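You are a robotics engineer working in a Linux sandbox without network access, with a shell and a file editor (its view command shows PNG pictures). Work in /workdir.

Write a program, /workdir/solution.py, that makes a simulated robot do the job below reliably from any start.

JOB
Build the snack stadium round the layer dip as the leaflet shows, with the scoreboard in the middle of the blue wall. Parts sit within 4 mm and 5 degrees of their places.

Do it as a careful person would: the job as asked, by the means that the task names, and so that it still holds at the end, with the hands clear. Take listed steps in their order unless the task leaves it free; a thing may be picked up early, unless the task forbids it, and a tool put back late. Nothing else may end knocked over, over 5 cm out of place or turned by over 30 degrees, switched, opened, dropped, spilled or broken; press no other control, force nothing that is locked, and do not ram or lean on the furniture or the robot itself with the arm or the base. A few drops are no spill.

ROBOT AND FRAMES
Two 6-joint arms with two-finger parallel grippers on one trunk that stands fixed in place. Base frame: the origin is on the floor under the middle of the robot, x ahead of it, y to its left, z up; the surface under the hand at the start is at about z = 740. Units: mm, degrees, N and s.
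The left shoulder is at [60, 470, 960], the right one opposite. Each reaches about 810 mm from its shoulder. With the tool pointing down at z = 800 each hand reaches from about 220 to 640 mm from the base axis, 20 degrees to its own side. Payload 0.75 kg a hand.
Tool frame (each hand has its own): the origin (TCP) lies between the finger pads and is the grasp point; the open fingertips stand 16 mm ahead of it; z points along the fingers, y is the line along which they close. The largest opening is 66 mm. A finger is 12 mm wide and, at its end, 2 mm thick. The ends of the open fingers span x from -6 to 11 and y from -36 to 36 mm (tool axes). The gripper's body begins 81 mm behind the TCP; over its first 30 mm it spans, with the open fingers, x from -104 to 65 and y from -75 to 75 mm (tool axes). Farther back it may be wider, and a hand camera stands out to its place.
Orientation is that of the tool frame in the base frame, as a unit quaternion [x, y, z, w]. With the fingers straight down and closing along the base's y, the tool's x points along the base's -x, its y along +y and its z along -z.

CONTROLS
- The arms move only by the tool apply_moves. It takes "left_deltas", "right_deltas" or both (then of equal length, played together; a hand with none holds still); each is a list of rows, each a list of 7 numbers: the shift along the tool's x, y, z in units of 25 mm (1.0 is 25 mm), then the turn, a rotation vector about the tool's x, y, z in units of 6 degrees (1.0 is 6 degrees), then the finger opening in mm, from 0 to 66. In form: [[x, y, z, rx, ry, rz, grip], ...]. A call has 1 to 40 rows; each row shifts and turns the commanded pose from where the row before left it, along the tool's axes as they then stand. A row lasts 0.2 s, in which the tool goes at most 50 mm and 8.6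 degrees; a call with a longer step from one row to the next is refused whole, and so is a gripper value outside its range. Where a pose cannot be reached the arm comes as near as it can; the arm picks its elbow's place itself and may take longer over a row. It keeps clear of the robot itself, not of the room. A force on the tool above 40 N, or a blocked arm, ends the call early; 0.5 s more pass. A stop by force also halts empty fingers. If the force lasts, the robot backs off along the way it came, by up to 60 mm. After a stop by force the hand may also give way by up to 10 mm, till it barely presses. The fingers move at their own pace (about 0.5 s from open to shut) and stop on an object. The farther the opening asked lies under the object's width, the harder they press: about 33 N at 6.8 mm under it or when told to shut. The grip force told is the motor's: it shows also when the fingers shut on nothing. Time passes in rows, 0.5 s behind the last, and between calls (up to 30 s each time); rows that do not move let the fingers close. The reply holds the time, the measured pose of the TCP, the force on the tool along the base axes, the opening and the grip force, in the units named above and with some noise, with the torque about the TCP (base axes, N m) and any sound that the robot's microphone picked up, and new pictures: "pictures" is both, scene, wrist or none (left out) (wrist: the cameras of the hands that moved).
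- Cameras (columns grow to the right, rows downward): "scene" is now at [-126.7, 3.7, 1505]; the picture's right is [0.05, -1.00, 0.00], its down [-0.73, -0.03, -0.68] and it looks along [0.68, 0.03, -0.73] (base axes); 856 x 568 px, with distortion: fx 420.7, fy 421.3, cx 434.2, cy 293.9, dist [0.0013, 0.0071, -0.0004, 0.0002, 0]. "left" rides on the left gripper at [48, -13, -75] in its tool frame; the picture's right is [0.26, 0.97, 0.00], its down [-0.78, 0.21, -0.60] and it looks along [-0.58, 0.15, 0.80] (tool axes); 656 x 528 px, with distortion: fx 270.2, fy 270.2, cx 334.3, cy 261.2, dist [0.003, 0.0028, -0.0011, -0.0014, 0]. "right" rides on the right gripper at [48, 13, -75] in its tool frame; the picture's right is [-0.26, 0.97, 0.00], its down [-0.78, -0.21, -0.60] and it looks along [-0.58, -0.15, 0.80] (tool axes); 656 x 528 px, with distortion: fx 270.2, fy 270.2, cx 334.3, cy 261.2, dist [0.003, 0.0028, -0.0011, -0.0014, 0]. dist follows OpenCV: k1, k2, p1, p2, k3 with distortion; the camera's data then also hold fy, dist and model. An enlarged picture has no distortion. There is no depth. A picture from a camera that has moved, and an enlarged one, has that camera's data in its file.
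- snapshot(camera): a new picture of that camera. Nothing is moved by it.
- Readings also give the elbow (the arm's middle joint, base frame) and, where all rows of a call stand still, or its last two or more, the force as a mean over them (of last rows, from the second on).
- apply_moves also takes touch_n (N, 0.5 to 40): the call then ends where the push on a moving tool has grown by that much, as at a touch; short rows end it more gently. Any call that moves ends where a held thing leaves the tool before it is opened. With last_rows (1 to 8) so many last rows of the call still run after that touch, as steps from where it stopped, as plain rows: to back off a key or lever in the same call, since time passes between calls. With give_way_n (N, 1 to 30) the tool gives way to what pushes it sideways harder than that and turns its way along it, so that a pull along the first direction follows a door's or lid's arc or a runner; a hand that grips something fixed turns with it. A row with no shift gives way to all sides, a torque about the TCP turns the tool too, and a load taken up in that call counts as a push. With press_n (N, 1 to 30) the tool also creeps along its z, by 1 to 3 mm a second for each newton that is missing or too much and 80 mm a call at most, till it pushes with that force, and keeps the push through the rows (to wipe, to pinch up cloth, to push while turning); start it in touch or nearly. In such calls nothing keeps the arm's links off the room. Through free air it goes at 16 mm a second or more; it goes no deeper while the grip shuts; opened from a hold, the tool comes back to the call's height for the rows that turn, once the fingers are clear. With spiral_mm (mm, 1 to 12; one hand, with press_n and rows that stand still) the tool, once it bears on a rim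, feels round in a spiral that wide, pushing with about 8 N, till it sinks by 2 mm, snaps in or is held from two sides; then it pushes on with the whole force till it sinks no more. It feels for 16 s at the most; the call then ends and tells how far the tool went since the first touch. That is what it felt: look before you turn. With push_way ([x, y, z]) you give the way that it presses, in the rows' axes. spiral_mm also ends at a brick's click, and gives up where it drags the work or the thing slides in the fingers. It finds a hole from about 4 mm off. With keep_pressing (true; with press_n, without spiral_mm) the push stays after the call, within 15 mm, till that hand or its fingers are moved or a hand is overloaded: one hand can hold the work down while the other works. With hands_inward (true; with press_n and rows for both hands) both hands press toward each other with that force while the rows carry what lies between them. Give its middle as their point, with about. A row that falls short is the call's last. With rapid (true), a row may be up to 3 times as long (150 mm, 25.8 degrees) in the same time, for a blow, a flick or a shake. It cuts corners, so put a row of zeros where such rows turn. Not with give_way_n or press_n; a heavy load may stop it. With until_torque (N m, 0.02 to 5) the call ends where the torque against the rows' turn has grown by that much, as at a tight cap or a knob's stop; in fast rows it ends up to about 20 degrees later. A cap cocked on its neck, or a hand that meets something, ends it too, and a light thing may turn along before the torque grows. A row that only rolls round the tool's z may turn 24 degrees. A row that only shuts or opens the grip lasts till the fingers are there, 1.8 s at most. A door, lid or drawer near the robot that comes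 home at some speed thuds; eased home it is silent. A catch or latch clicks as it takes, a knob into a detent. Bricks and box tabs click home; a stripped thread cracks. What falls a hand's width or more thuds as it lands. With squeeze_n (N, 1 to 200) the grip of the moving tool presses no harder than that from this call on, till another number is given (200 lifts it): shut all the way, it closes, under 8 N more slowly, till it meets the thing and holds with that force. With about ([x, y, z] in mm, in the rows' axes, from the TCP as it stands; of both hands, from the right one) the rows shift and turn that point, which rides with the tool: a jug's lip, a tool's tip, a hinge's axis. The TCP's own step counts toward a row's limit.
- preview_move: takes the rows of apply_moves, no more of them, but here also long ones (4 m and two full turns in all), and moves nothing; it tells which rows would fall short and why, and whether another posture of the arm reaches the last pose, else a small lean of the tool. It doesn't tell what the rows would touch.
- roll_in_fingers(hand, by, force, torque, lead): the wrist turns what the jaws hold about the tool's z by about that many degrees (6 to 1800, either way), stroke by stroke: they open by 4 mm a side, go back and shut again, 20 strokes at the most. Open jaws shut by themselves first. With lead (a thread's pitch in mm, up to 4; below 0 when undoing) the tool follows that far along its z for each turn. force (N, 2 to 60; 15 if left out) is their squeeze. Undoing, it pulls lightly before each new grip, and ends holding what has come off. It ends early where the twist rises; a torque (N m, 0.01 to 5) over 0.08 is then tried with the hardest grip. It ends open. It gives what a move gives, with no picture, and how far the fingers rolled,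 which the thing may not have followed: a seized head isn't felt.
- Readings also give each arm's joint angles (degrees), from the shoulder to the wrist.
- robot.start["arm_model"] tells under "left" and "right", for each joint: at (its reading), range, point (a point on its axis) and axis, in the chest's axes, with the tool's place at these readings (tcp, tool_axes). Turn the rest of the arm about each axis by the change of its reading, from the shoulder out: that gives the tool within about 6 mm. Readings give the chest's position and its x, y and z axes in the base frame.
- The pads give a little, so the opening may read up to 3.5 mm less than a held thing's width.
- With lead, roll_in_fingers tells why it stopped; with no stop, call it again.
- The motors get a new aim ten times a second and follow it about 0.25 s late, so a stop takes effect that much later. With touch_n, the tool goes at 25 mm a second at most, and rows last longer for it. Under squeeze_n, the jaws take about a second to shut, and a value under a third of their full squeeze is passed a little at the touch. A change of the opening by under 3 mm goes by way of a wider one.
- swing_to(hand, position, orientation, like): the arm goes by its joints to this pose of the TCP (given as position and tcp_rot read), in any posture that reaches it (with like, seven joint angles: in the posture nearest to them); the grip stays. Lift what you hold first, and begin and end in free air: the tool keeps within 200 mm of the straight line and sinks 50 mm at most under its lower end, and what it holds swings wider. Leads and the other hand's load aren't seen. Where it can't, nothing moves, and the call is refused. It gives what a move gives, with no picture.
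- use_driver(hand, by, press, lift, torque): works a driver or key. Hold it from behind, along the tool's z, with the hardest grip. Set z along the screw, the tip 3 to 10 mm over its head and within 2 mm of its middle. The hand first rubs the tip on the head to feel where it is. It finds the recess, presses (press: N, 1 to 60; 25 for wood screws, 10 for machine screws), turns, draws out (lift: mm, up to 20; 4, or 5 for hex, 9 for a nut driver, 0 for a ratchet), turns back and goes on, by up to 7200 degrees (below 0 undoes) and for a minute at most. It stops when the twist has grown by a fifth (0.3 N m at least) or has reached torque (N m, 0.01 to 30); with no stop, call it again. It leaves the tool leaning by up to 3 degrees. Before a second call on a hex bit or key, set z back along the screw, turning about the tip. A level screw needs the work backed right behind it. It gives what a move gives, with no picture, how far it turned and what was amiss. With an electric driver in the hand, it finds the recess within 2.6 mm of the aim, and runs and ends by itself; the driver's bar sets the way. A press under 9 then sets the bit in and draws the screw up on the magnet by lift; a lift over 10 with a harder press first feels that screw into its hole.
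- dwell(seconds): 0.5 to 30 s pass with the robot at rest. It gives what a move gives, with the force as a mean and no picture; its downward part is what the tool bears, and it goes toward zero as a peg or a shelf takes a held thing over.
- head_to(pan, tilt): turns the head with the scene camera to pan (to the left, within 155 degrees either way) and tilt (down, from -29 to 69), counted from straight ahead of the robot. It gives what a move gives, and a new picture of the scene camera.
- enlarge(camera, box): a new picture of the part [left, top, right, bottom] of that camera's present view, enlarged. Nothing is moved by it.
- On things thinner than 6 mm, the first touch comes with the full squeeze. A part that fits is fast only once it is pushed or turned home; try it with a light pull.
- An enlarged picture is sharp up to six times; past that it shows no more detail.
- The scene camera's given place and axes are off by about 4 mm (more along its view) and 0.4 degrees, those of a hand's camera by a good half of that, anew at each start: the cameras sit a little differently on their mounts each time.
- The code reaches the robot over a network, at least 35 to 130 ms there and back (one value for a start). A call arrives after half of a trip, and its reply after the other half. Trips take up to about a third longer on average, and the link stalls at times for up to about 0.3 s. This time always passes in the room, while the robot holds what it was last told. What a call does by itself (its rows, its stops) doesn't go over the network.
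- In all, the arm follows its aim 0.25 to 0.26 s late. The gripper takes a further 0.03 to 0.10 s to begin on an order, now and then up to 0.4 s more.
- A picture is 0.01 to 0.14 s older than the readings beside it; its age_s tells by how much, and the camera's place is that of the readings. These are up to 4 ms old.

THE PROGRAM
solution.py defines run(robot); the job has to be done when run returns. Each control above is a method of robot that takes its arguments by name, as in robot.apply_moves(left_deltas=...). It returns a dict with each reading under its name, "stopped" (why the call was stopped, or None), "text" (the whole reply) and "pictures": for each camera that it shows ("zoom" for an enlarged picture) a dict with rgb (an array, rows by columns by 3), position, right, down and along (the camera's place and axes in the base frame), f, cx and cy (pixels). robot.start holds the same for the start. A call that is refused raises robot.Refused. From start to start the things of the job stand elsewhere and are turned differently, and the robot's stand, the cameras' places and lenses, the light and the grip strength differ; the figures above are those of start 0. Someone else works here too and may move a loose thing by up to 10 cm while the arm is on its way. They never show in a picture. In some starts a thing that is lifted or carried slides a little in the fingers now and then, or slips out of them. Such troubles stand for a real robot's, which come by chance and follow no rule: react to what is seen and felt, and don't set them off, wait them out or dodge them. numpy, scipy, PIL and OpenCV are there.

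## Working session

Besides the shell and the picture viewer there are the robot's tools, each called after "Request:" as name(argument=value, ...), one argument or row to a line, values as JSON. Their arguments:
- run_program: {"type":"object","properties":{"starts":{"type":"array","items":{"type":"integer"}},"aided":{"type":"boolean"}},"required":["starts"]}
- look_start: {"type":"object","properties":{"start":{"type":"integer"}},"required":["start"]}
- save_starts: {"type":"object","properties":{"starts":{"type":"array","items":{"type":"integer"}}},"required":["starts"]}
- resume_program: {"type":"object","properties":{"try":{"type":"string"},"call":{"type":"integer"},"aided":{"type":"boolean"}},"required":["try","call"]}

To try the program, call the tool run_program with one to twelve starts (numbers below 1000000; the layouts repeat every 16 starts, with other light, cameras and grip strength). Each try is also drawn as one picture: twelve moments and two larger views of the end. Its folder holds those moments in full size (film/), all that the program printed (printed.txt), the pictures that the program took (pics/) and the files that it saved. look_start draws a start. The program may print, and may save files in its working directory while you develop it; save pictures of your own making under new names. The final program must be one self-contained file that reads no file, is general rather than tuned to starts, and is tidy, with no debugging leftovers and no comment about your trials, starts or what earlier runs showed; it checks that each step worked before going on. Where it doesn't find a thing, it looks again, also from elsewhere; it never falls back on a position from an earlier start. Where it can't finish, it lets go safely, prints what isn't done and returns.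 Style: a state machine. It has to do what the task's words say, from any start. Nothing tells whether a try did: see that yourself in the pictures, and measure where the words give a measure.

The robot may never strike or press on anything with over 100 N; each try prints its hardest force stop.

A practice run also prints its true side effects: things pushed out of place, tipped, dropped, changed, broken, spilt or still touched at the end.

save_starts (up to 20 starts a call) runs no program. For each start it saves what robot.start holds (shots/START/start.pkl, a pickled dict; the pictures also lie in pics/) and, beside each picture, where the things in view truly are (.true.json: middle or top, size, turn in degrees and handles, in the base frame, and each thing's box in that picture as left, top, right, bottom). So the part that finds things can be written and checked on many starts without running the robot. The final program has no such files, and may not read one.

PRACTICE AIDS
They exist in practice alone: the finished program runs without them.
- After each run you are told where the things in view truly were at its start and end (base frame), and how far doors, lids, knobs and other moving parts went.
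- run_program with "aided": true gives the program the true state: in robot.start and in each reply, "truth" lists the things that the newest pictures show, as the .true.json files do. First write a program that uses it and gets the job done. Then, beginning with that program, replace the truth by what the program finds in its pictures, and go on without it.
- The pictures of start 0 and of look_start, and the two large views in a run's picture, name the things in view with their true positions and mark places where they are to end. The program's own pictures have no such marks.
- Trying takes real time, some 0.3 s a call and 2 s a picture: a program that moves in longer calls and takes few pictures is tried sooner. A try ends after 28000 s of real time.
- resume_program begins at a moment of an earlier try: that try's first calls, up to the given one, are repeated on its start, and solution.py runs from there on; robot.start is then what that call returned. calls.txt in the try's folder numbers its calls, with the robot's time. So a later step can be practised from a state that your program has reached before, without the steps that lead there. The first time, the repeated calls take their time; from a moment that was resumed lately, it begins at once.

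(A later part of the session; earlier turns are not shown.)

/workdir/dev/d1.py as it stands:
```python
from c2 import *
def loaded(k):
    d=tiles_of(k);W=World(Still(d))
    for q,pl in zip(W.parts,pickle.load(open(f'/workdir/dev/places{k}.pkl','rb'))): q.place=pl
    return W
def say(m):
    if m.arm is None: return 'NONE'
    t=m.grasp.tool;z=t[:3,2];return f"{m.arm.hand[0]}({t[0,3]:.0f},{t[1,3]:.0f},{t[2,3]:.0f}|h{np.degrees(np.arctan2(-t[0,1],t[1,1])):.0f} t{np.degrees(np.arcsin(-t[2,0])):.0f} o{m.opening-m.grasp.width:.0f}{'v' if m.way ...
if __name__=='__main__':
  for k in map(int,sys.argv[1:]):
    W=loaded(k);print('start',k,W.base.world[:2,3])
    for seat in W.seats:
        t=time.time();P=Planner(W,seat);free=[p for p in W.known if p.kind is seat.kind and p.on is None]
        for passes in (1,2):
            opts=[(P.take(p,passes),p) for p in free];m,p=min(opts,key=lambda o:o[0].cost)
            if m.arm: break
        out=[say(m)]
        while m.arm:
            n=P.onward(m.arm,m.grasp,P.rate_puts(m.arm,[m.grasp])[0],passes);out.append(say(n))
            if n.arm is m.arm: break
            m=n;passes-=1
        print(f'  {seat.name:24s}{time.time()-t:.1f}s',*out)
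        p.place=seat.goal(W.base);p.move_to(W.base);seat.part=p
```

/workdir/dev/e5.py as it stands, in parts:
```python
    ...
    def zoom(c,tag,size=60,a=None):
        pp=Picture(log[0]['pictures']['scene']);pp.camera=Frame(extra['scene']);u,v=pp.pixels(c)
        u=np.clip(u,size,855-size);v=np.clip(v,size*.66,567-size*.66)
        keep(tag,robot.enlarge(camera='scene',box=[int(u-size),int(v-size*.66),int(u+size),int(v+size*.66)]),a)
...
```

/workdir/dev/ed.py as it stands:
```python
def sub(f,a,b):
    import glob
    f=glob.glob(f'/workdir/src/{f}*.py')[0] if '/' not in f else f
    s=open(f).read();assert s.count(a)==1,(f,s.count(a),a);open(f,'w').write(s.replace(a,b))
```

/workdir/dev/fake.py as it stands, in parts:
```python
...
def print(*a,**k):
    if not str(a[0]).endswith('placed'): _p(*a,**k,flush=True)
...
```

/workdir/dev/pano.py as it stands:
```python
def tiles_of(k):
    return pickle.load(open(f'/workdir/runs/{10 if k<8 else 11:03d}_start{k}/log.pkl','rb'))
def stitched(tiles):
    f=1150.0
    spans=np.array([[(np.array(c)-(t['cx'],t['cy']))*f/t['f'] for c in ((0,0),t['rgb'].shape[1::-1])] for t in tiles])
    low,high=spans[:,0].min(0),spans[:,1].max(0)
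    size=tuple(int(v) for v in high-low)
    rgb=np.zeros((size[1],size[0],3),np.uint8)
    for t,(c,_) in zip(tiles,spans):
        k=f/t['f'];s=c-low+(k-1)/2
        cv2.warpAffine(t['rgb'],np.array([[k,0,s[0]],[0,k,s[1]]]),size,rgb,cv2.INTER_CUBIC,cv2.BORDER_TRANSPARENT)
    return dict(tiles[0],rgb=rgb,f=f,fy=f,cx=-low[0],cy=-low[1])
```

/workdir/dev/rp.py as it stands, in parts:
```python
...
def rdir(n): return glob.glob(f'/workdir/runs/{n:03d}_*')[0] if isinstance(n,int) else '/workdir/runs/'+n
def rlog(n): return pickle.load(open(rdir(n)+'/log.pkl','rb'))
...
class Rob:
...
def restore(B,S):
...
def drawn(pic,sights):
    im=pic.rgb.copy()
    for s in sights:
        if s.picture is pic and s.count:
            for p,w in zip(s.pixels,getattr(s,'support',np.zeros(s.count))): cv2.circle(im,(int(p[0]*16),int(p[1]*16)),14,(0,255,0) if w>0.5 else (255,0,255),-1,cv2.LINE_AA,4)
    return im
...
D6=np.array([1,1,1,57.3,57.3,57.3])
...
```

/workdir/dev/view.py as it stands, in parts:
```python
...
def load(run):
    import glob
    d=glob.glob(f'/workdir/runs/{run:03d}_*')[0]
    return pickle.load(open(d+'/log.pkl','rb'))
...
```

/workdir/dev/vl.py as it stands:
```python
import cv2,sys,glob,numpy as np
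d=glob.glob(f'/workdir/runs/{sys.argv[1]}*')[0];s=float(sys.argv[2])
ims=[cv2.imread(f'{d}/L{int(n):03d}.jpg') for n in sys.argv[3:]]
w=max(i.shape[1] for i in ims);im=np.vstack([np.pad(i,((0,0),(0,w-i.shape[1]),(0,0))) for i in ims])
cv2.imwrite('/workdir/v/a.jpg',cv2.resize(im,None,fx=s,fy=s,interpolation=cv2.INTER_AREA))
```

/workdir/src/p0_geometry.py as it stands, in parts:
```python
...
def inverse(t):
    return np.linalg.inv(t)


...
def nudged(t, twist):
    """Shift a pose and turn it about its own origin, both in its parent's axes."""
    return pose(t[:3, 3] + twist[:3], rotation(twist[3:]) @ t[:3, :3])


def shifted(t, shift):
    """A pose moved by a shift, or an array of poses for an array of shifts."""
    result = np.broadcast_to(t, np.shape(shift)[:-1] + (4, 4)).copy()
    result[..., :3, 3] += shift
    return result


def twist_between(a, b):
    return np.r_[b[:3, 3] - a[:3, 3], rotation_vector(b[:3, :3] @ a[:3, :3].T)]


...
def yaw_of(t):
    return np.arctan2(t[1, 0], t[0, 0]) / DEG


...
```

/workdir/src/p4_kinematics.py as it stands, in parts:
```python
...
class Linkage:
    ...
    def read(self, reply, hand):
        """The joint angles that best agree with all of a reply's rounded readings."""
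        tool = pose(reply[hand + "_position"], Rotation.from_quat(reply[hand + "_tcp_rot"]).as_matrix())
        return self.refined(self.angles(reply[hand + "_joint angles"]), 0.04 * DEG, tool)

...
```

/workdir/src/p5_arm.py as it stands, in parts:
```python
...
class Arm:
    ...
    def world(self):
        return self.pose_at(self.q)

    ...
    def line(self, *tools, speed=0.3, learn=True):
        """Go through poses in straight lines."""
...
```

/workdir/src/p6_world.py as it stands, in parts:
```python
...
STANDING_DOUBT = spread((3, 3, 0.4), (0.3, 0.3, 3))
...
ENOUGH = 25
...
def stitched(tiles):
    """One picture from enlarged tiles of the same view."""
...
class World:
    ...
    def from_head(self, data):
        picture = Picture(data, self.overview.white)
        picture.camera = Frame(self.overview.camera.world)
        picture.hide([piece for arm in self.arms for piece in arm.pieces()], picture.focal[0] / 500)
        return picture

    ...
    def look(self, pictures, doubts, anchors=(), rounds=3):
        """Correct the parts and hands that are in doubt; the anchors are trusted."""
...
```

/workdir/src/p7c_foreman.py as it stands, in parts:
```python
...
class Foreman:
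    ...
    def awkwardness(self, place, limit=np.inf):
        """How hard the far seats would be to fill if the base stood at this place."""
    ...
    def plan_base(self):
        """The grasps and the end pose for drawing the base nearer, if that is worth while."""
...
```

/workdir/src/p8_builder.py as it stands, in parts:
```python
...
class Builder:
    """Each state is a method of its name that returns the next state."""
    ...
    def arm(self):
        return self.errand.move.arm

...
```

```bash
cd /workdir; python3 dev/vl.py 025_start35 0.9 245 249; cp v/a.jpg v/b.jpg; python3 dev/vl.py 025_start37 0.9 217 220; cat src/p3_vision.py
```

```text
# ---------------------------------------------------------------------------
# Vision: fit the poses of known shapes, and of cameras, to the edges in pictures
# ---------------------------------------------------------------------------

class Frame:
    """A pose in its parent, free to move within the spread of its prior."""

    def __init__(self, prior, freedom=None, parent=None):
        self.prior, self.parent = prior, parent
        self.freedom = np.zeros((6, 0)) if freedom is None else freedom
        self.value = np.zeros(self.freedom.shape[1])
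        self.covariance = self.freedom @ self.freedom.T

    @property
    def local(self):
        return nudged(self.prior, self.freedom @ self.value)

    @property
    def world(self):
        return self.local if self.parent is None else self.parent.world @ self.local

    @property
    def chain(self):
        return [self] + ([] if self.parent is None else self.parent.chain)


class Picture:
    def __init__(self, data, white=None):
        self.rgb = np.asarray(data["rgb"])
        self.focal = np.array([data["f"], data.get("fy") or data["f"]], float)
        self.centre = np.array([data["cx"], data["cy"]], float) - PIXEL_CENTRE
        self.lens = np.zeros(5) if data.get("dist") is None else np.asarray(data["dist"], float)
        axes = np.column_stack([data["right"], data["down"], data["along"]])
        self.told = pose(data["position"], Rotation.from_matrix(axes).as_matrix())
        self.size = np.array(self.rgb.shape[1::-1])
        self.white = white_of(self.rgb) if white is None else white
        self.image = self.rgb.astype(np.float32) * (170 / self.white).astype(np.float32)
        self.clear_to = np.full(self.rgb.shape[:2], np.inf, np.float32)
        self.camera, self.arm, self.covers = Frame(self.told), None, []

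    def project(self, points):
        """Pixels of points that are given in the camera's frame."""
        flat = np.clip(points[..., :2] / np.maximum(points[..., 2:], 1.0), -3, 3)
        k1, k2, p1, p2, k3 = self.lens
        x, y = flat[..., 0], flat[..., 1]
        r = np.minimum(x * x + y * y, 4.0)
        gain = 1 + r * (k1 + r * (k2 + r * k3))
        bent = np.stack([x * gain + 2 * p1 * x * y + p2 * (r + 2 * x * x),
                         y * gain + 2 * p2 * x * y + p1 * (r + 2 * y * y)], -1)
        return bent * self.focal + self.centre

    def pixels(self, points):
        return self.project(carry(inverse(self.camera.world), points))

    def box_round(self, points, zoom, margin=14):
        """The corners of a box of the picture's shape that shows some points, enlarged that much at most."""
        pixels = self.pixels(points)
        half = self.size * np.clip((np.ptp(pixels, axis=0) / 2 + margin) / self.size, 0.5 / zoom, 0.5).max()
        middle = np.clip((pixels.min(0) + pixels.max(0)) / 2, half, self.size - half)
        return middle - half, middle + half

    def on_plane(self, pixels, height):
        """Where the rays through pixels meet a level plane."""
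        pixels = np.asarray(pixels, float)
        rays = np.concatenate([(pixels - self.centre) / self.focal, np.ones_like(pixels[..., :1])], -1)
        rays[..., :2] -= (self.project(rays * 100) - pixels) / self.focal
        eye = self.camera.world
        rays = rays @ eye[:3, :3].T
        return eye[:3, 3] + rays * (height - eye[2, 3]) / np.minimum(rays[..., 2:], -1e-3)

    def hide(self, pieces, margin, side=np.min):
        """Note how far the view is clear: to the near or the far side of convex pieces, each given by its corners."""
        depth = np.full_like(self.clear_to, np.inf)
        pieces = [carry(inverse(self.camera.world), corners) for corners in pieces]
        for points in sorted(pieces, key=lambda points: -side(points[:, 2])):
            front, back = points[points[:, 2] >= 4, None], points[points[:, 2] < 4]
            if len(front):
                cuts = front + (back - front) * (4 - front[..., 2:]) / (back - front)[..., 2:]
                points = np.vstack([front[:, 0], cuts.reshape(-1, 3)])
                pixels = np.clip(points[:, :2] / points[:, 2:] * self.focal + self.centre, -3e4, 3e4)
                cv2.fillConvexPoly(depth, cv2.convexHull(np.rint(pixels).astype(np.int32)), side(points[:, 2]))
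        size = 2 * int(margin) + 1
        self.clear_to = np.minimum(self.clear_to, cv2.erode(depth, np.ones((size, size), np.uint8)))

    def shows(self, pixels, depth, margin=3):
        within = ((pixels >= margin) & (pixels < self.size - 1 - margin)).all(-1)
        index = np.clip(np.rint(pixels).astype(int), 0, self.size - 1)
        return within & (self.clear_to[index[..., 1], index[..., 0]] > depth)

    def sample(self, pixels):
        pixels = pixels.astype(np.float32)
        return cv2.remap(self.image, pixels[..., 0], pixels[..., 1], cv2.INTER_LINEAR,
                         borderMode=cv2.BORDER_REPLICATE)


PIXEL_CENTRE = 0.5
SHAPE_DOUBT = 0.2
PALETTE = np.array(list(COLOURS.values()))


def white_of(rgb):
    """The colour of the table and the tiles: the commonest light grey of a picture."""
    pixels = rgb[::4, ::4].reshape(-1, 3).astype(float) + 1
    pixels = pixels[pixels.sum(1) > 0.6 * np.percentile(pixels.sum(1), 90)]
    tint = np.log(pixels[:, ::2] / pixels[:, 1:2])
    centre = np.array([0.04, -0.08])
    for reach in (0.25, 0.12, 0.06):
        near = np.linalg.norm(tint - centre, axis=1) < reach
        if near.sum() < 50:
            break
        centre = np.median(tint[near], 0)
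    return np.exp([centre[0], 0, centre[1]]) * np.median(pixels[near if near.any() else ~near, 1])


def likeness(colours, paint):
    """How much balanced colours look like paints (rows of the palette), from 0 to 1."""
    logs = np.log(colours + 8.0)
    red = (logs[..., 0] - logs[..., 1] - paint[..., 0]) / paint[..., 2]
    blue = (logs[..., 2] - logs[..., 1] - paint[..., 1]) / paint[..., 3]
    light = colours.max(-1) / 170
    beyond = np.maximum(paint[..., 4] / np.maximum(light, 1e-3), light / paint[..., 5])
    beyond = np.maximum(beyond - 1, 0) / 0.2
    return np.exp(-0.5 * ((red ** 2 + blue ** 2) / 2 + beyond ** 2))


def blocked(eye, points, solids):
    """Whether the line from the eye to each point passes through one of (boxes, pose)."""
    result = np.zeros(len(points), bool)
    for boxes, place in solids:
        into = inverse(place)
        origin = carry(into, eye)
        rays = carry(into, points) - origin
        rays = np.where(np.abs(rays) < 1e-9, 1e-9, rays)
        outer = np.array([[boxes[:, 0].min(0), boxes[:, 1].max(0)]])
        near = np.flatnonzero(~result & pierced(origin, rays, outer))
        if len(near):
            result[near] = pierced(origin, rays[near], boxes)
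    return result


def pierced(origin, rays, boxes):
    low = (boxes[:, 0] + 0.15 - origin) / rays[:, None]
    high = (boxes[:, 1] - 0.15 - origin) / rays[:, None]
    enter, leave = np.minimum(low, high).max(2), np.maximum(low, high).min(2)
    end = 1 - 1.0 / np.linalg.norm(rays, axis=1)[:, None]
    return ((enter < leave) & (leave > 0) & (enter < end)).any(1)


class Sight:
    """One shape, at the pose of a frame, as one picture should show it."""

    def __init__(self, picture, shape, frame, covers=(), weight=1.0, most=260):
        self.picture, self.shape, self.frame, self.covers = picture, shape, frame, covers
        self.weight, self.most = weight, most
        self.count = 0
        self.agreement = 0.0

    def lay_out(self, solids):
        """Pick the samples that are in view, with their pixels and outward normals."""
        shape, picture, place = self.shape, self.picture, self.frame.world
        camera = picture.camera.world
        towards = unit(carry(inverse(place), camera[:3, 3]) - shape.point)
        facing = np.array([(shape.first * towards).sum(1), (shape.second * towards).sum(1)])
        corner = shape.kind <= HORIZON
        crease = corner & (facing > 0.06).all(0)
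        seen = np.where(corner, crease | (facing[0] * facing[1] < 0), (shape.kind == ROD) | (facing[0] > 0.1))
        seen &= ~(crease & ((shape.radius > 1.6) | (shape.kind == HORIZON)))
        out = unit(np.cross(shape.along, towards))
        lead = np.where((corner & ~crease)[:, None], shape.first + shape.second, shape.second)
        out *= np.where((out * lead).sum(1) < 0, -1, 1)[:, None]
        bulge = np.where(crease[:, None], (shape.first + shape.second) * 0.7071, out)
        points = carry(place, shape.point + bulge * shape.radius[:, None])
        local = carry(inverse(camera), points)
        pixels = picture.project(local)
        seen &= (local[:, 2] > 25) & picture.shows(pixels, local[:, 2]) & (np.abs((shape.along * towards).sum(1)) < 0.985)
        index = np.flatnonzero(seen)
        sharp = np.where(corner[:, None], carry(place, shape.point + (shape.first + shape.second) * shape.radius[:, None]), points)
        index = index[~blocked(camera[:3, 3], sharp[index], [*solids, *self.covers, *picture.covers, (shape.boxes, place)])]
        if len(index) > self.most:
            index = index[np.linspace(0, len(index) - 1, self.most).astype(int)]
        self.index, self.count = index, len(index)
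        self.points, self.pixels, self.crease = points[index], pixels[index], crease[index]
        self.depth = local[index, 2:]
        steps = [(picture.project(local[index] + 0.1 * camera[axis, :3]) - self.pixels) / 0.1
                 for axis in range(3)]
        motion = np.stack(steps, -1)
        tangent = np.einsum("nij,nj->ni", motion, shape.along[index] @ place[:3, :3].T)
        self.reach = np.clip(np.linalg.norm(tangent, axis=1) * 1.2, 1.0, 4.0)
        self.tangent = unit(tangent)
        normal = self.tangent[:, ::-1] * (1, -1)
        outward = np.einsum("nij,nj->ni", motion, out[index] @ place[:3, :3].T)
        self.normal = normal * np.where((normal * outward).sum(1) < 0, -1, 1)[:, None]
        self.gradient = np.einsum("ni,nij->nj", self.normal, motion)
        self.blur = np.hypot(1, SHAPE_DOUBT * np.linalg.norm(self.gradient, axis=1))[:, None]

    def jacobian(self, frames):
        """How the samples move along their normals with the free values of the frames."""
        blocks = []
        for frame in frames:
            sign = (frame in self.frame.chain) - (frame in self.picture.camera.chain)
            axes = np.eye(3) if frame.parent is None else frame.parent.world[:3, :3]
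            moment = np.cross(self.points - frame.world[:3, 3], self.gradient)
            blocks.append(sign * np.hstack([self.gradient @ axes, moment @ axes]) @ frame.freedom)
        return np.hstack(blocks) if blocks else np.zeros((self.count, 0))

    def find_edges(self, width, most=4):
        """The likeliest edges along each sample's normal: their offsets and merits."""
        picture = self.picture
        steps = np.arange(-width - 4, width + 5)
        line = self.pixels[:, None] + steps[:, None] * self.normal[:, None]
        aside = (self.tangent * self.reach[:, None])[:, None]
        profile = sum(picture.sample(line + k * aside) for k in np.linspace(-1, 1, 5)) / 5
        slope = np.linalg.norm(profile[:, 2:] - profile[:, :-2], axis=2)
        before, here, after = slope[:, 2:-4], slope[:, 3:-3], slope[:, 4:-2]
        peak = (here > before) & (here >= after)
        offset = steps[4:-4] + 0.5 * (before - after) / np.minimum(before + after - 2 * here, -1e-6)
        inner, outer = profile[:, 2:-6], profile[:, 6:-2]
        contrast = here / (np.maximum(inner.max(2), outer.max(2)) + 40)
        merit = peak * contrast ** 2 / (contrast ** 2 + 0.05 ** 2) * picture.shows(line[:, 4:-4], self.depth, 1)
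        paint = PALETTE[self.shape.paint[self.index]][:, None]
        within, beyond = likeness(inner, paint), likeness(outer, paint)
        brink = (self.shape.kind[self.index] == BRINK)[:, None]
        darker = outer.sum(2) < inner.sum(2)
        merit *= within * np.where(self.crease[:, None], 0.7 * beyond,
                                   np.where(brink, darker, 1 - 0.4 * beyond))
        best = np.argsort(-merit * (1 - 0.2 * np.abs(steps[4:-4]) / width), axis=1)[:, :most]
        return np.take_along_axis(offset, best, 1), np.take_along_axis(merit, best, 1)


def fit(sights, solids=(), search=True, rounds=3):
    """Move the free frames until the sights agree with their pictures.

    Solids are (shape, frame) pairs that may hide an edge."""
    frames = [f for s in sights for f in s.frame.chain + s.picture.camera.chain if len(f.value)]
    frames = list(dict.fromkeys(frames))
    ends = np.cumsum([len(f.value) for f in frames])
    for turn in range(rounds):
        wide = search and turn == 0
        for sight in sights:
            sight.lay_out([(s.boxes, f.world) for s, f in solids if f is not sight.frame])
        live = [s for s in sights if s.count]
        if not live or not frames:
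            break
        jacobian = np.vstack([s.jacobian(frames) for s in live])
        width = np.percentile(np.linalg.norm(jacobian, axis=1), 80) * 3 if wide else 4
        width = int(np.clip(width, 4, 70))
        found = [s.find_edges(width, 6 if width > 12 else 3) for s in live]
        offsets, merits = (np.vstack(part) for part in zip(*found))
        weights = np.concatenate([np.full(s.count, s.weight) for s in live])
        value = np.concatenate([f.value for f in frames])
        blur = np.vstack([s.blur for s in live])
        offsets, jacobian = (offsets + (jacobian @ value)[:, None]) / blur, jacobian / blur
        if width > 5:
            value = best_guess(jacobian, offsets, merits * weights[:, None], width)
        value, covariance, support = polish(jacobian, offsets, merits, weights, value)
        for frame, end in zip(frames, ends):
            own = slice(end - len(frame.value), end)
            frame.value = value[own]
            frame.covariance = frame.freedom @ covariance[own, own] @ frame.freedom.T
        for sight, share in zip(live, np.split(support, np.cumsum([s.count for s in live])[:-1])):
            sight.support, sight.agreement = share, share.mean()


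def best_guess(jacobian, offsets, merits, width, count=160):
    """Let guesses from all over the prior slide onto edges, and return the best."""
    every = max(1, len(jacobian) // 220)
    jacobian, offsets, merits = (a[::every].astype(np.float32) for a in (jacobian, offsets, merits))
    size = jacobian.shape[1]
    guesses = np.random.default_rng(0).normal(size=(count, size)).astype(np.float32) * 1.2
    guesses[:count // 4] *= 0.4
    guesses[0] = 0
    outer = (jacobian[:, :, None] * jacobian[:, None]).reshape(len(jacobian), -1)
    for stage, sigma in enumerate(np.geomspace(max(width / 6, 2.0), 1.2, 9).tolist()):
        miss = offsets - (guesses @ jacobian.T)[..., None]
        share = merits * np.exp(-0.5 * (miss / sigma) ** 2)
        score = share.max(2).sum(1) - 0.5 * (guesses ** 2).sum(1)
        if stage in (4, 6):
            kept = np.argsort(-score)[:len(guesses) // 2]
            guesses, miss, share, score = guesses[kept], miss[kept], share[kept], score[kept]
        share /= (share.sum(2, keepdims=True) + 0.15) * sigma ** 2 * 4
        normal = (share.sum(2) @ outer).reshape(-1, size, size) + np.eye(size, dtype=np.float32)
        pull = (share * miss).sum(2) @ jacobian - guesses
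        guesses = guesses + np.linalg.solve(normal, pull[..., None])[..., 0]
    return guesses[np.argmax(score)].astype(float)


def polish(jacobian, offsets, merits, weights, value):
    """Robust least squares on the nearest edges: values, their covariance, each sample's support."""
    for sigma in (1.8, 1.4, 1.1, 0.9, 0.8, 0.7):
        miss = offsets - (jacobian @ value)[:, None]
        share = merits * np.exp(-0.5 * (miss / sigma) ** 2)
        share *= weights[:, None] / (share.sum(1, keepdims=True) + 0.15)
        normal = (jacobian.T * share.sum(1)) @ jacobian + np.eye(len(value))
        value = value + np.linalg.solve(normal, (share * miss).sum(1) @ jacobian - value)
    support = (np.minimum(merits * 4, 1) * np.exp(-0.5 * (miss / 1.2) ** 2)).max(1)
    return value, np.linalg.inv(normal), support
```

View /workdir/v/b.jpg

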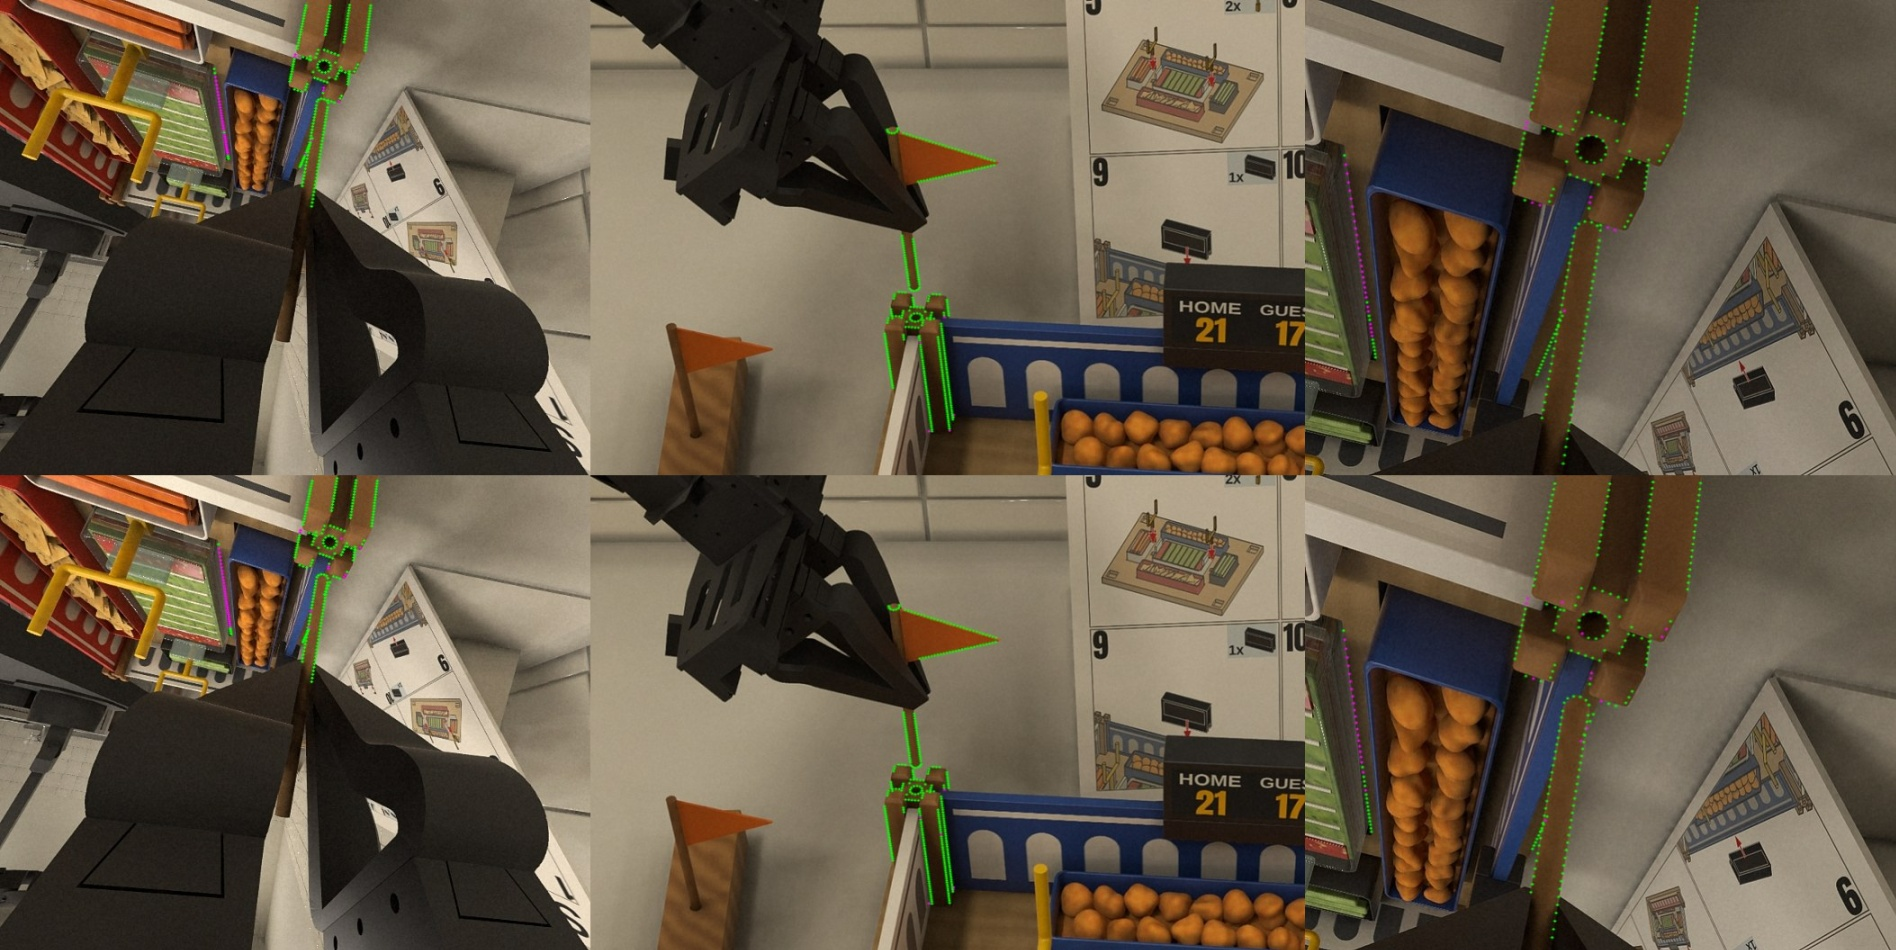

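```bash
cd /workdir/dev; export OMP_NUM_THREADS=1; cat > t.py <<'E'
from rp import *
for k in range(16):
    W=loaded(k);F=Foreman(W);p=F.plan_base();b=W.base.world
    print(k,b[:2,3].round(),(twist_between(b,p[1])*D6)[[0,1,5]].round(1) if p else None,round(F.awkwardness(b),1),round(F.awkwardness(p[1]),1) if p else None)
E
python3 t.py > o1; cat > e.py <<'E'
from ed import sub
sub('p7c','PULLS = (24.0, 43.0)','PULLS = (24.0, 36.0, 45.0)')
sub('p7c','''    """Where a flat part ends when it is pulled over the table by one of its points."""''','''    """Where a flat part ends when one of its points is pulled over the table till its middle has gone that far."""''')
sub('p7c','''    return nudged(part.world, np.r_[pull - np.cross(turn, lever), turn])''','''    shift = pull - np.cross(turn, lever)
    return nudged(part.world, np.r_[shift, turn] * np.linalg.norm(pull) / np.linalg.norm(shift))''')
sub('p8','''            arm.line(end @ inverse(hold), speed=0.1, learn=False)
''','''            arm.haul(end @ inverse(hold))
''')
sub('p5_','''    def settle(self, tool, tolerance, tries=3):''','''    def haul(self, tool):
        """Go to a pose against the drag of a table, aiming beyond it by as much as the soft joints give."""
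        beyond = np.zeros(3)
        for _ in range(3):
            self.line(shifted(tool, beyond), speed=0.1, learn=False)
            short = (tool - self.world)[:3, 3] * (1, 1, 0)
            if np.linalg.norm(short) < 2.5:
                return
            beyond = np.clip(beyond + 0.9 * short, -20, 20)

    def settle(self, tool, tolerance, tries=3):''')
sub('p6','''        """Look, with growing doubt, till the pictures bear out the parts; the first of them has to be in view."""''',
'''        """Look, with growing doubt, till the pictures bear out the parts; the first of them has to be in view.

        A part that shows in its place vouches for the one that it stands on."""''')
sub('p6','''        for part in held:
            if part.slipped:''','''        vouched = [part.on for part in self.parts if part in doubts]
        for part in held:
            if part.slipped:''')
sub('p6','''if outcome.count >= 3 * ENOUGH or part is wanted}''','''if part is wanted or outcome.count >= 3 * ENOUGH and part not in vouched}''')
E
python3 e.py; cat c2.py | head -5; python3 t.py > o2; paste o1 o2 | column -t -s$'\t'
```

```text
from lib import *
exec(open('pano.py').read().split('def stitched')[0])
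class Still:
    def __init__(s,d): s.d=d;s.start=d['start'];s.i=0
    def head_to(s,**k): return s.d['head']
Still running in the background as job /tmp/bash_jobs.1000/038a9ac192f7 (pid 13418).
```

```bash
cd /workdir; for s in 63 33; do grep -n -B9 -A9 ">>> \(GRASP\|CARRY\)" runs/025_start$s/log.txt | cut -c1-220 | head -64; done
```

```text
174-      l n7 miss [-1.  -0.9  1.  -0.1  0.  -0.1] F [-20.1, 4.1, 4.0] 
175-      l n3 miss [-0.7 -0.9  1.3 -0.1  0.  -0. ] F [-16.5, 4.1, 5.4] 
176-      l n3 miss [ 0.  -0.6  1.9 -0.2 -0.1  0.1] F [-12.1, 3.0, 4.5] 
177-  LIFT call 244 t392 real 1317
178-      l n8 miss [ 0.9 -0.2  1.7 -0.  -0.1  0.1] F [2.2, -0.2, -7.4] 
179-    L36 x3 0.4s scoreboar 0.83x138/0.94x153 [-17.8  -0.9  14.1   1.6   0.4   3.7] | l[-1.9  2.1 -1.7]w17.7c[ 0. -0.  0.] 
180-  ROUTE call 247 t394 real 1327
181-   route l(54,2,51|h-176 t35 o16v)15.2 [340. 250. 740.]
182-  CARRY call 247 t394 real 1328
183:>>> CARRY: the left arm stopped: stopped in row 9 (left hand): the held thing left the tool; the commanded pose is now the measured one
184-  RECOVER call 248 t398 real 1331
185-      l n125 miss [ 0.6 -2.7  9.9 -0.5 -1.3 -0.1] F [-18.7, 4.8, -8.1] 
186-      l n52 miss [-3.4 -4.3 -1.2 -0.6 -1.3 -0.1] F [8.1, 5.4, 4.2] 
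187-  SEARCH call 257 t440 real 1377
188-   lost []
189-  CHOOSE call 263 t440 real 1397
190-ERRAND dip dish[ 410. -327.]->dip dish cpu1 r(72,0,57|h90 t20 o10v)2.8
191-  APPROACH call 263 t440 real 1398
192-      r n31 miss [-0.5  1.3  1.6  0.1  0.1  0.3] F [1.2, -0.1, 4.1] 
--
223->>> dip dish: placed
224-  CHOOSE call 301 t496 real 1546
225-ERRAND blue tray[ 591. -326.]->blue tray cpu0 r(-60,0,43|h-0 t40 o6v)21.3
226-  APPROACH call 301 t496 real 1547
227-      r n23 miss [ 0.9 -0.5  1.2  0.   0.2  0.1] F [1.4, 0.5, 4.3] 
228-    L46 x1 0.3s blue tray 0.77x149/0.91x260 [-0.4  0.2  0.4  0.1 -0.2  0.2] | r[ 1.5 -0.9  0.1]w51.9c[-0.1  0.  -0. ] 
229-  GRASP call 306 t504 real 1559
230-      r n8 miss [-0.2  0.6  0.5 -0.1 -0.  -0.2] F [1.6, -0.6, 4.7] 
231-    L47 x3 0.3s blue tray 0.49x196/0.46x251 [0. 0. 0. 0. 0. 0.] | r[0. 0. 0.]w51.9c[-0.1  0.   0. ] 
232:>>> GRASP: the blue tray does not show where it should be
233-  RECOVER call 309 t507 real 1564
234-      r n9 miss [-2.1  1.1  1.1  0.4  0.4 -0.4] F [2.2, 1.0, -6.8] 
235-      r n20 miss [ 0.4 -0.1 -0.4  0.2  0.1 -0.5] F [7.5, -5.9, 2.4] 
236-  SEARCH call 313 t517 real 1573
237-   lost []
238-  CHOOSE call 319 t517 real 1589
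239-ERRAND blue tray[ 595. -389.]->blue tray cpu1 r(-60,0,43|h-0 t40 o16v)21.8
240-  APPROACH call 319 t517 real 1590
241-      r n21 miss [-1.8  1.3  0.5 -0.3 -0.4  0.6] F [1.9, -0.7, 3.4] 
169->>> blue tray: placed
170-  CHOOSE call 212 t366 real 1209
171-ERRAND red tray[ 452. -261.]->red tray cpu2 r(0,0,39|h-0 t10 o16z)4.9
172-  APPROACH call 212 t366 real 1211
173-      r n15 miss [ 1.2 -0.1 -2.4 -0.3  0.3  0.1] F [0.5, 0.6, 5.1] 
174-    L37 x1 0.1s red tray 0.97x141/0.95x260 [-0.1  0.1  0.2  0.1 -0.1  0. ] | r[ 1.7 -0.7 -1.3]w62.2c[-0. -0. -0.] 
175-  GRASP call 217 t374 real 1232
176-      r n8 miss [-0.3  0.6 -0.5 -0.2  0.1  0.2] F [0.8, 0.2, 3.9] 
177-    L38 x3 0.4s red tray 0.31x101/0.40x260 [0. 0. 0. 0. 0. 0.] | r[0. 0. 0.]w62.2c[-0. -0. -0.] 
178:>>> GRASP: the red tray does not show where it should be
179-  RECOVER call 220 t377 real 1243
180-      r n9 miss [ 0.9  0.1  0.   0.1 -0.  -0. ] F [0.9, 1.1, -6.9] 
181-      r n19 miss [ 0.6 -0.2  1.  -0.2  0.2 -0.1] F [3.8, -2.1, -4.4] 
182-  SEARCH call 224 t387 real 1255
183-   lost []
184-  CHOOSE call 230 t387 real 1278
185-ERRAND red tray[ 377. -289.]->red tray cpu2 r(0,0,39|h180 t10 o16z)4.8
186-  APPROACH call 230 t387 real 1280
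187-      r n20 miss [-0.7 -0.6 -0.2 -0.1 -0.1  0.1] F [1.7, 0.6, 4.1] 
```

```bash
cd /workdir/dev; paste o1 o2; cat /tmp/bash_jobs.1000/038a9ac192f7/stderr; python3 vl.py 025_start63 0.9 35 36; ls ../runs/025_start63/pics | sed -n '/^25[0-9]\|^26[0-3]/p' | head -30; grep "ERRAND score" ../runs/025_start*/log.txt | cut -c1-170
```

```text
0 [478. -61.] [-43.    0.1   0. ] 18.3 9.3	0 [478. -61.] [-45.    0.1   0. ] 18.3 9.1
1 [482.  48.] [-43.  -0.  -0.] 25.8 10.5	1 [482.  48.] [-45.  -0.  -0.] 25.8 10.3
2 [487. -63.] [-43.   -0.9  -0.4] 34.9 10.7	2 [487. -63.] [-43.6 -11.3  -5.3] 34.9 9.4
3 [482. -20.] [-38.8  -9.1  -4.1] 35.0 11.4	3 [482. -20.] [-35.1  -8.2  -3.7] 35.0 11.8
4 [ 482. -162.] [-43.   -0.2  -0.1] 208.6 13.6	4 [ 482. -162.] [-35.1   8.2   3.7] 208.6 9.5
5 [481. -61.] [-43.    0.1   0. ] 23.1 9.8	5 [481. -61.] [-45.    0.1   0. ] 23.1 9.5
6 [446.  35.] None 11.9 None	6 [446.  35.] None 11.9 None
7 [429.  -8.] None 12.4 None	7 [429.  -8.] None 12.4 None
8 [483. -61.] [-43.    0.1   0. ] 24.0 10.0	8 [483. -61.] [-45.    0.1   0. ] 24.0 9.7
9 [498. -69.] [-43.    0.8   0.4] 126.6 11.2	9 [498. -69.] [-45.    0.8   0.4] 126.6 11.0
10 [487. -64.] [-43.   -0.2  -0.1] 27.9 10.5	10 [487. -64.] [-45.   -0.2  -0.1] 27.9 10.2
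11 [483. -55.] [-43.    0.1   0. ] 25.2 10.3	11 [483. -55.] [-45.    0.1   0. ] 25.2 10.0
12 [495. -64.] [-43.   -0.2  -0.1] 36.5 11.6	12 [495. -64.] [-45.   -0.2  -0.1] 36.5 11.2
13 [507. -64.] [-43.   -0.2  -0.1] 225.2 13.9	13 [507. -64.] [-45.   -0.2  -0.1] 225.2 13.5
14 [425.  -9.] None 11.3 None	14 [425.  -9.] None 11.3 None
15 [524.  -5.] [-38.6  -9.2  -4.2] 414.2 32.3	15 [524.  -5.] [-43.8 -10.4  -4.8] 414.2 27.7
bash: line 361: column: command not found
251_left.json
251_left.png
252_zoom.json
252_zoom.png
254_zoom.json
254_zoom.png
255_zoom.json
255_zoom.png
256_zoom.json
256_zoom.png
257_zoom.json
257_zoom.png
258_zoom.json
258_zoom.png
259_zoom.json
259_zoom.png
263_left.json
263_left.png
../runs/025_start30/log.txt:ERRAND scoreboard[600. 218.]->scoreboard cpu4 l(-14,0,47|h180 t-10 o10z)14.8
../runs/025_start33/log.txt:ERRAND scoreboard[674. 334.]->aside cpu2 l(29,0,51|h10 t-25 o16z)3.7 pinch
../runs/025_start33/log.txt:ERRAND scoreboard[416. 652.]->scoreboard cpu1 l(0,0,36|h180 t45 o16z)1.4
../runs/025_start35/log.txt:ERRAND scoreboard[504. 303.]->scoreboard cpu6 l(28,0,36|h-0 t-10 o16z)12.8
../runs/025_start36/log.txt:ERRAND scoreboard[628.  53.]->aside cpu3 l(-31,3,49|h-40 t35 o16v)7.7 pinch
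../runs/025_start36/log.txt:ERRAND scoreboard[298. 173.]->scoreboard cpu2 r(0,0,36|h180 t35 o16v)0.8
../runs/025_start37/log.txt:ERRAND scoreboard[699. 149.]->scoreboard cpu1 l(28,0,36|h180 t40 o16v)12.9
../runs/025_start47/log.txt:ERRAND scoreboard[726. 279.]->aside cpu2 l(26,8,49|h-120 t35 o16z)14.5 pinch
../runs/025_start48/log.txt:ERRAND scoreboard[705. 119.]->aside cpu1 l(35,1,46|h-170 t55 o16v)3.6 pinch
../runs/025_start48/log.txt:ERRAND scoreboard[583. 602.]->scoreboard cpu7 l(14,0,36|h-0 t-15 o16z)13.0
../runs/025_start63/log.txt:ERRAND scoreboard[727. 278.]->aside cpu2 l(26,8,49|h-120 t35 o16z)14.5 pinch
```

View /workdir/v/a.jpg

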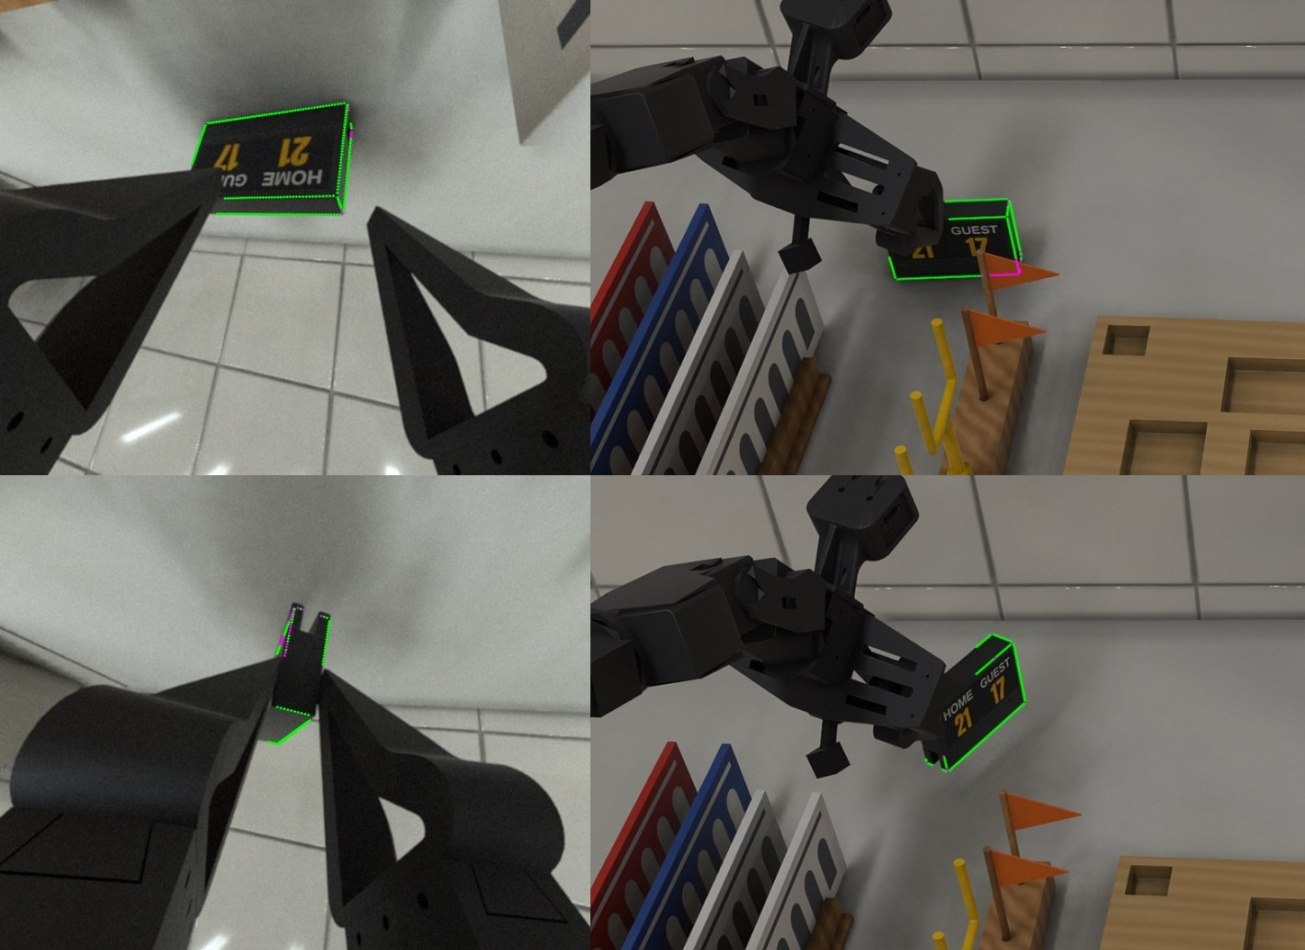

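```bash
cd /workdir/dev; export OMP_NUM_THREADS=1; cat > t.py <<'E'
from rp import *
n='025_start63';L=rlog(n);print(list(L['states']))
B=Builder(Rob(L['start']));restore(B,L['states'][263]);W=B.world
fs=[f'{rdir(n)}/pics/{k}_zoom.json' for k in range(254,260)]
P=W.from_head(stitched([dict(json.load(open(f)),rgb=np.array(Image.open(f[:-4]+'png').convert('RGB'))) for f in fs]))
p=W.parts[-1];print(p.name,p.world[:3,3],yaw_of(p.world))
print(W.look([P],{p:STANDING_DOUBT}))
im=drawn(P,W.sights);print(im.shape)
cv2.imwrite('/workdir/v/a.jpg',cv2.resize(im,None,fx=.6,fy=.6,interpolation=cv2.INTER_AREA)[...,::-1])
E
python3 t.py; grep -A8 "ERRAND score.*pinch" ../runs/02[0-5]_start*/log.txt | grep -c ERRAND;  for f in ../runs/02[0-5]_start*/log.txt; do awk -v f=$f '/ERRAND score.*pinch/{p=1;e=$0} p&&/LIFT/{q=1} p&&q&&/ L[0-9]+ /{print f,e;print $0;p=0;q=0}' $f; done | cut -c1-170
```

```text
[37, 73, 90, 124, 160, 177, 188, 223, 263, 301, 319, 372, 420, 436, 526, 565, 607, 675, 748, 792, 841, 904, 914, 920, 926, 932, 938]
scoreboard [721.77 311.01 739.98] 156.38905872836347
{<lib.Part object at 0x7f2990973ad0>: Seen(share=np.float64(0.19039514045673864), count=260)}
(813, 2033, 3)
16
../runs/020_start7/log.txt ERRAND scoreboard[659.  96.]->aside cpu6 l(29,6,49|h-130 t35 o16z)11.0 pinch
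    L3 x1 0.1s scoreboar 0.88x148/0.76x150 [-5.5 -0.1  3.1 -0.7  0.4  0.3] | l[-1.5  1.1 -1. ]w18.0c[ 0.  0. -0.] 
../runs/021_start17/log.txt ERRAND scoreboard[669. 337.]->aside cpu3 l(29,0,51|h10 t-25 o16z)3.7 pinch
    L8 x1 0.9s scoreboar 0.96x120/0.91x190 [ 1.6 -0.5 -2.4  0.9  0.6 -0.9] | l[-0.7  0.9 -2.4]w17.9c[ 0.3 -0.  -0. ] 
../runs/021_start18/log.txt ERRAND scoreboard[688.  81.]->aside cpu3 l(30,7,48|h-130 t45 o16v)14.3 pinch
    L14 x2 1.6s scoreboar 0.95x144/0.92x212 [-9.2  0.4  7.1 -0.5 -0.6  0. ] | l[-0.  -0.4 -0.6]w17.8c[-0.   0.  -0.1] 
../runs/021_start23/log.txt ERRAND scoreboard[662. 104.]->aside cpu11 l(29,6,49|h-130 t35 o16z)11.0 pinch
    L5 x2 1.1s scoreboar 0.95x144/0.93x159 [-10.2   0.7   6.9  -1.    0.7  -1.2] | l[-0.2 -0.1 -0. ]w18.0c[-0. -0.  0.] 
../runs/021_start26/log.txt ERRAND scoreboard[661. 178.]->aside cpu3 l(29,6,49|h-130 t35 o16v)14.9 pinch
    L14 x2 1.4s scoreboar 0.91x136/0.95x234 [-11.6   2.5   7.3  -2.8  -0.5  -2.1] | l[ 0.2 -1.7 -0.2]w17.9c[-0.1 -0.  -0. ] 
../runs/021_start28/log.txt ERRAND scoreboard[726. 164.]->aside cpu3 l(-31,8,46|h-50 t55 o16v)12.4 pinch
    L22 x2 0.2s scoreboar 0.91x123/0.57x48 [-5.5  0.7  9.1 -1.3 -0.3 -0.7] | l[ 1.  -1.   1.2]w17.8c[ 0. -0.  0.] 
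../runs/022_start20/log.txt ERRAND scoreboard[629.  53.]->aside cpu2 l(-31,3,49|h-40 t35 o16z)7.7 pinch
    L212 x1 0.1s scoreboar 0.94x152/0.96x110 [-4.9 -1.6  4.2  1.2  0.3  0.8] | l[ 0.5 -0.2 -0.2]w17.8c[ 0. -0.  0.] 
../runs/022_start29/log.txt ERRAND scoreboard[712. 148.]->aside cpu3 l(-34,4,46|h-30 t55 o16v)5.8 pinch
    L23 x1 0.1s scoreboar 0.87x127/0.78x68 [-2.1  1.7  5.7 -1.7  0.2 -0.9] | l[-0.3 -2.3 -0.4]w17.8c[-0.   0.  -0.1] 
../runs/022_start31/log.txt ERRAND scoreboard[724. 281.]->aside cpu3 l(26,8,49|h-120 t35 o16z)14.5 pinch
    L35 x2 0.2s scoreboar 0.87x141/0.92x152 [-13.7   0.2   8.5  -0.7   0.1   0.6] | l[ 2.4 -1.5  0.2]w17.6c[-0.  0. -0.] 
../runs/022_start34/log.txt ERRAND scoreboard[689.  69.]->aside cpu2 l(30,7,48|h-130 t45 o16v)13.4 pinch
    L14 x2 0.2s scoreboar 0.78x152/0.91x208 [-8.9  0.8  7.1 -1.  -0.2 -0.4] | l[ 0.  -1.  -0.6]w18.0c[ 0.  0. -0.] 
../runs/022_start42/log.txt ERRAND scoreboard[664. 176.]->aside cpu3 l(29,6,49|h-130 t35 o16v)15.5 pinch
    L14 x2 0.3s scoreboar 0.87x135/0.93x228 [-9.3  0.6  2.2 -1.5 -1.7 -0.9] | l[ 0.4 -2.2 -0.9]w18.2c[0.1 0.  0. ] 
../runs/025_start33/log.txt ERRAND scoreboard[674. 334.]->aside cpu2 l(29,0,51|h10 t-25 o16z)3.7 pinch
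    L8 x1 0.1s scoreboar 0.80x181/0.90x192 [ 0.4 -0.8  0.1  1.9  0.5 -0.5] | l[ 1.   0.8 -0.5]w18.0c[ 0.1 -0.  -0. ] 
../runs/025_start36/log.txt ERRAND scoreboard[628.  53.]->aside cpu3 l(-31,3,49|h-40 t35 o16v)7.7 pinch
    L209 x2 0.2s scoreboar 0.89x174/0.96x122 [-7.5 -2.3  9.4  1.8  0.3  1.2] | l[-0.6  1.3 -0.1]w18.0c[-0.  -0.1  0. ] 
../runs/025_start47/log.txt ERRAND scoreboard[726. 279.]->aside cpu2 l(26,8,49|h-120 t35 o16z)14.5 pinch
    L35 x2 0.2s scoreboar 0.95x141/0.91x151 [-15.2   1.   10.9  -1.3  -0.6   0.1] | l[0.3 0.1 0. ]w17.8c[-0.  0. -0.] 
../runs/025_start48/log.txt ERRAND scoreboard[705. 119.]->aside cpu1 l(35,1,46|h-170 t55 o16v)3.6 pinch
    L26 x1 0.1s scoreboar 0.90x113/0.93x216 [-0.6  1.4 -2.9 -1.5 -0.1  0.6] | l[ 1.7 -3.9 -0.4]w17.9c[-0.   0.  -0.1] 
../runs/025_start63/log.txt ERRAND scoreboard[727. 278.]->aside cpu2 l(26,8,49|h-120 t35 o16z)14.5 pinch
    L36 x3 0.4s scoreboar 0.83x138/0.94x153 [-17.8  -0.9  14.1   1.6   0.4   3.7] | l[-1.9  2.1 -1.7]w17.7c[ 0. -0.  0.] 
```

View /workdir/v/a.jpg

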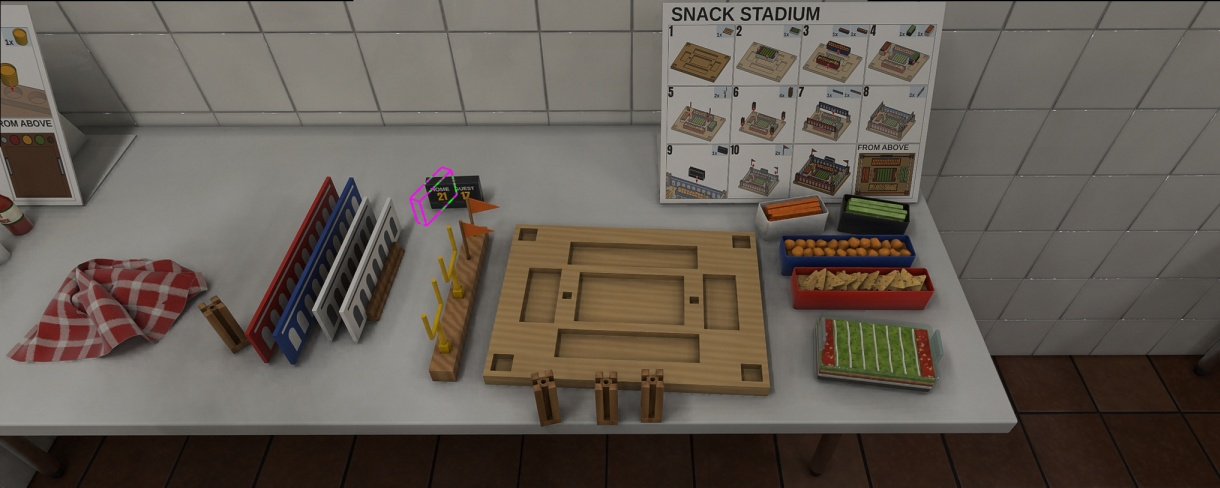

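```bash
cd /workdir/dev; export OMP_NUM_THREADS=1; ls ../runs/025_start63/pics | grep png | sed -n '/^2[6-9][0-9]/p' | tr '\n' ' '; python3 - <<'E'
import re,glob
fs=sorted(int(f.split('/')[-1][:3]) for f in glob.glob('/workdir/runs/025_start63/pics/2[6-9]*zoom.json'))
k=next(a for a in fs if all(a+i in fs for i in range(6)))
s=open('t.py').read().replace('range(254,260)',f'range({k},{k+6})');open('t.py','w').write(s);print(k)
E
python3 t.py
```

```text
263_left.png 264_zoom.png 266_left.png 267_zoom.png 276_left.png 277_zoom.png 290_zoom.png 291_zoom.png 292_zoom.png 293_zoom.png 294_zoom.png 295_zoom.png 299_right.png 290
[37, 73, 90, 124, 160, 177, 188, 223, 263, 301, 319, 372, 420, 436, 526, 565, 607, 675, 748, 792, 841, 904, 914, 920, 926, 932, 938]
scoreboard [721.77 311.01 739.98] 156.38905872836347
{<lib.Part object at 0x7fc094087ad0>: Seen(share=np.float64(0.9144843869143291), count=260)}
(813, 2033, 3)
```

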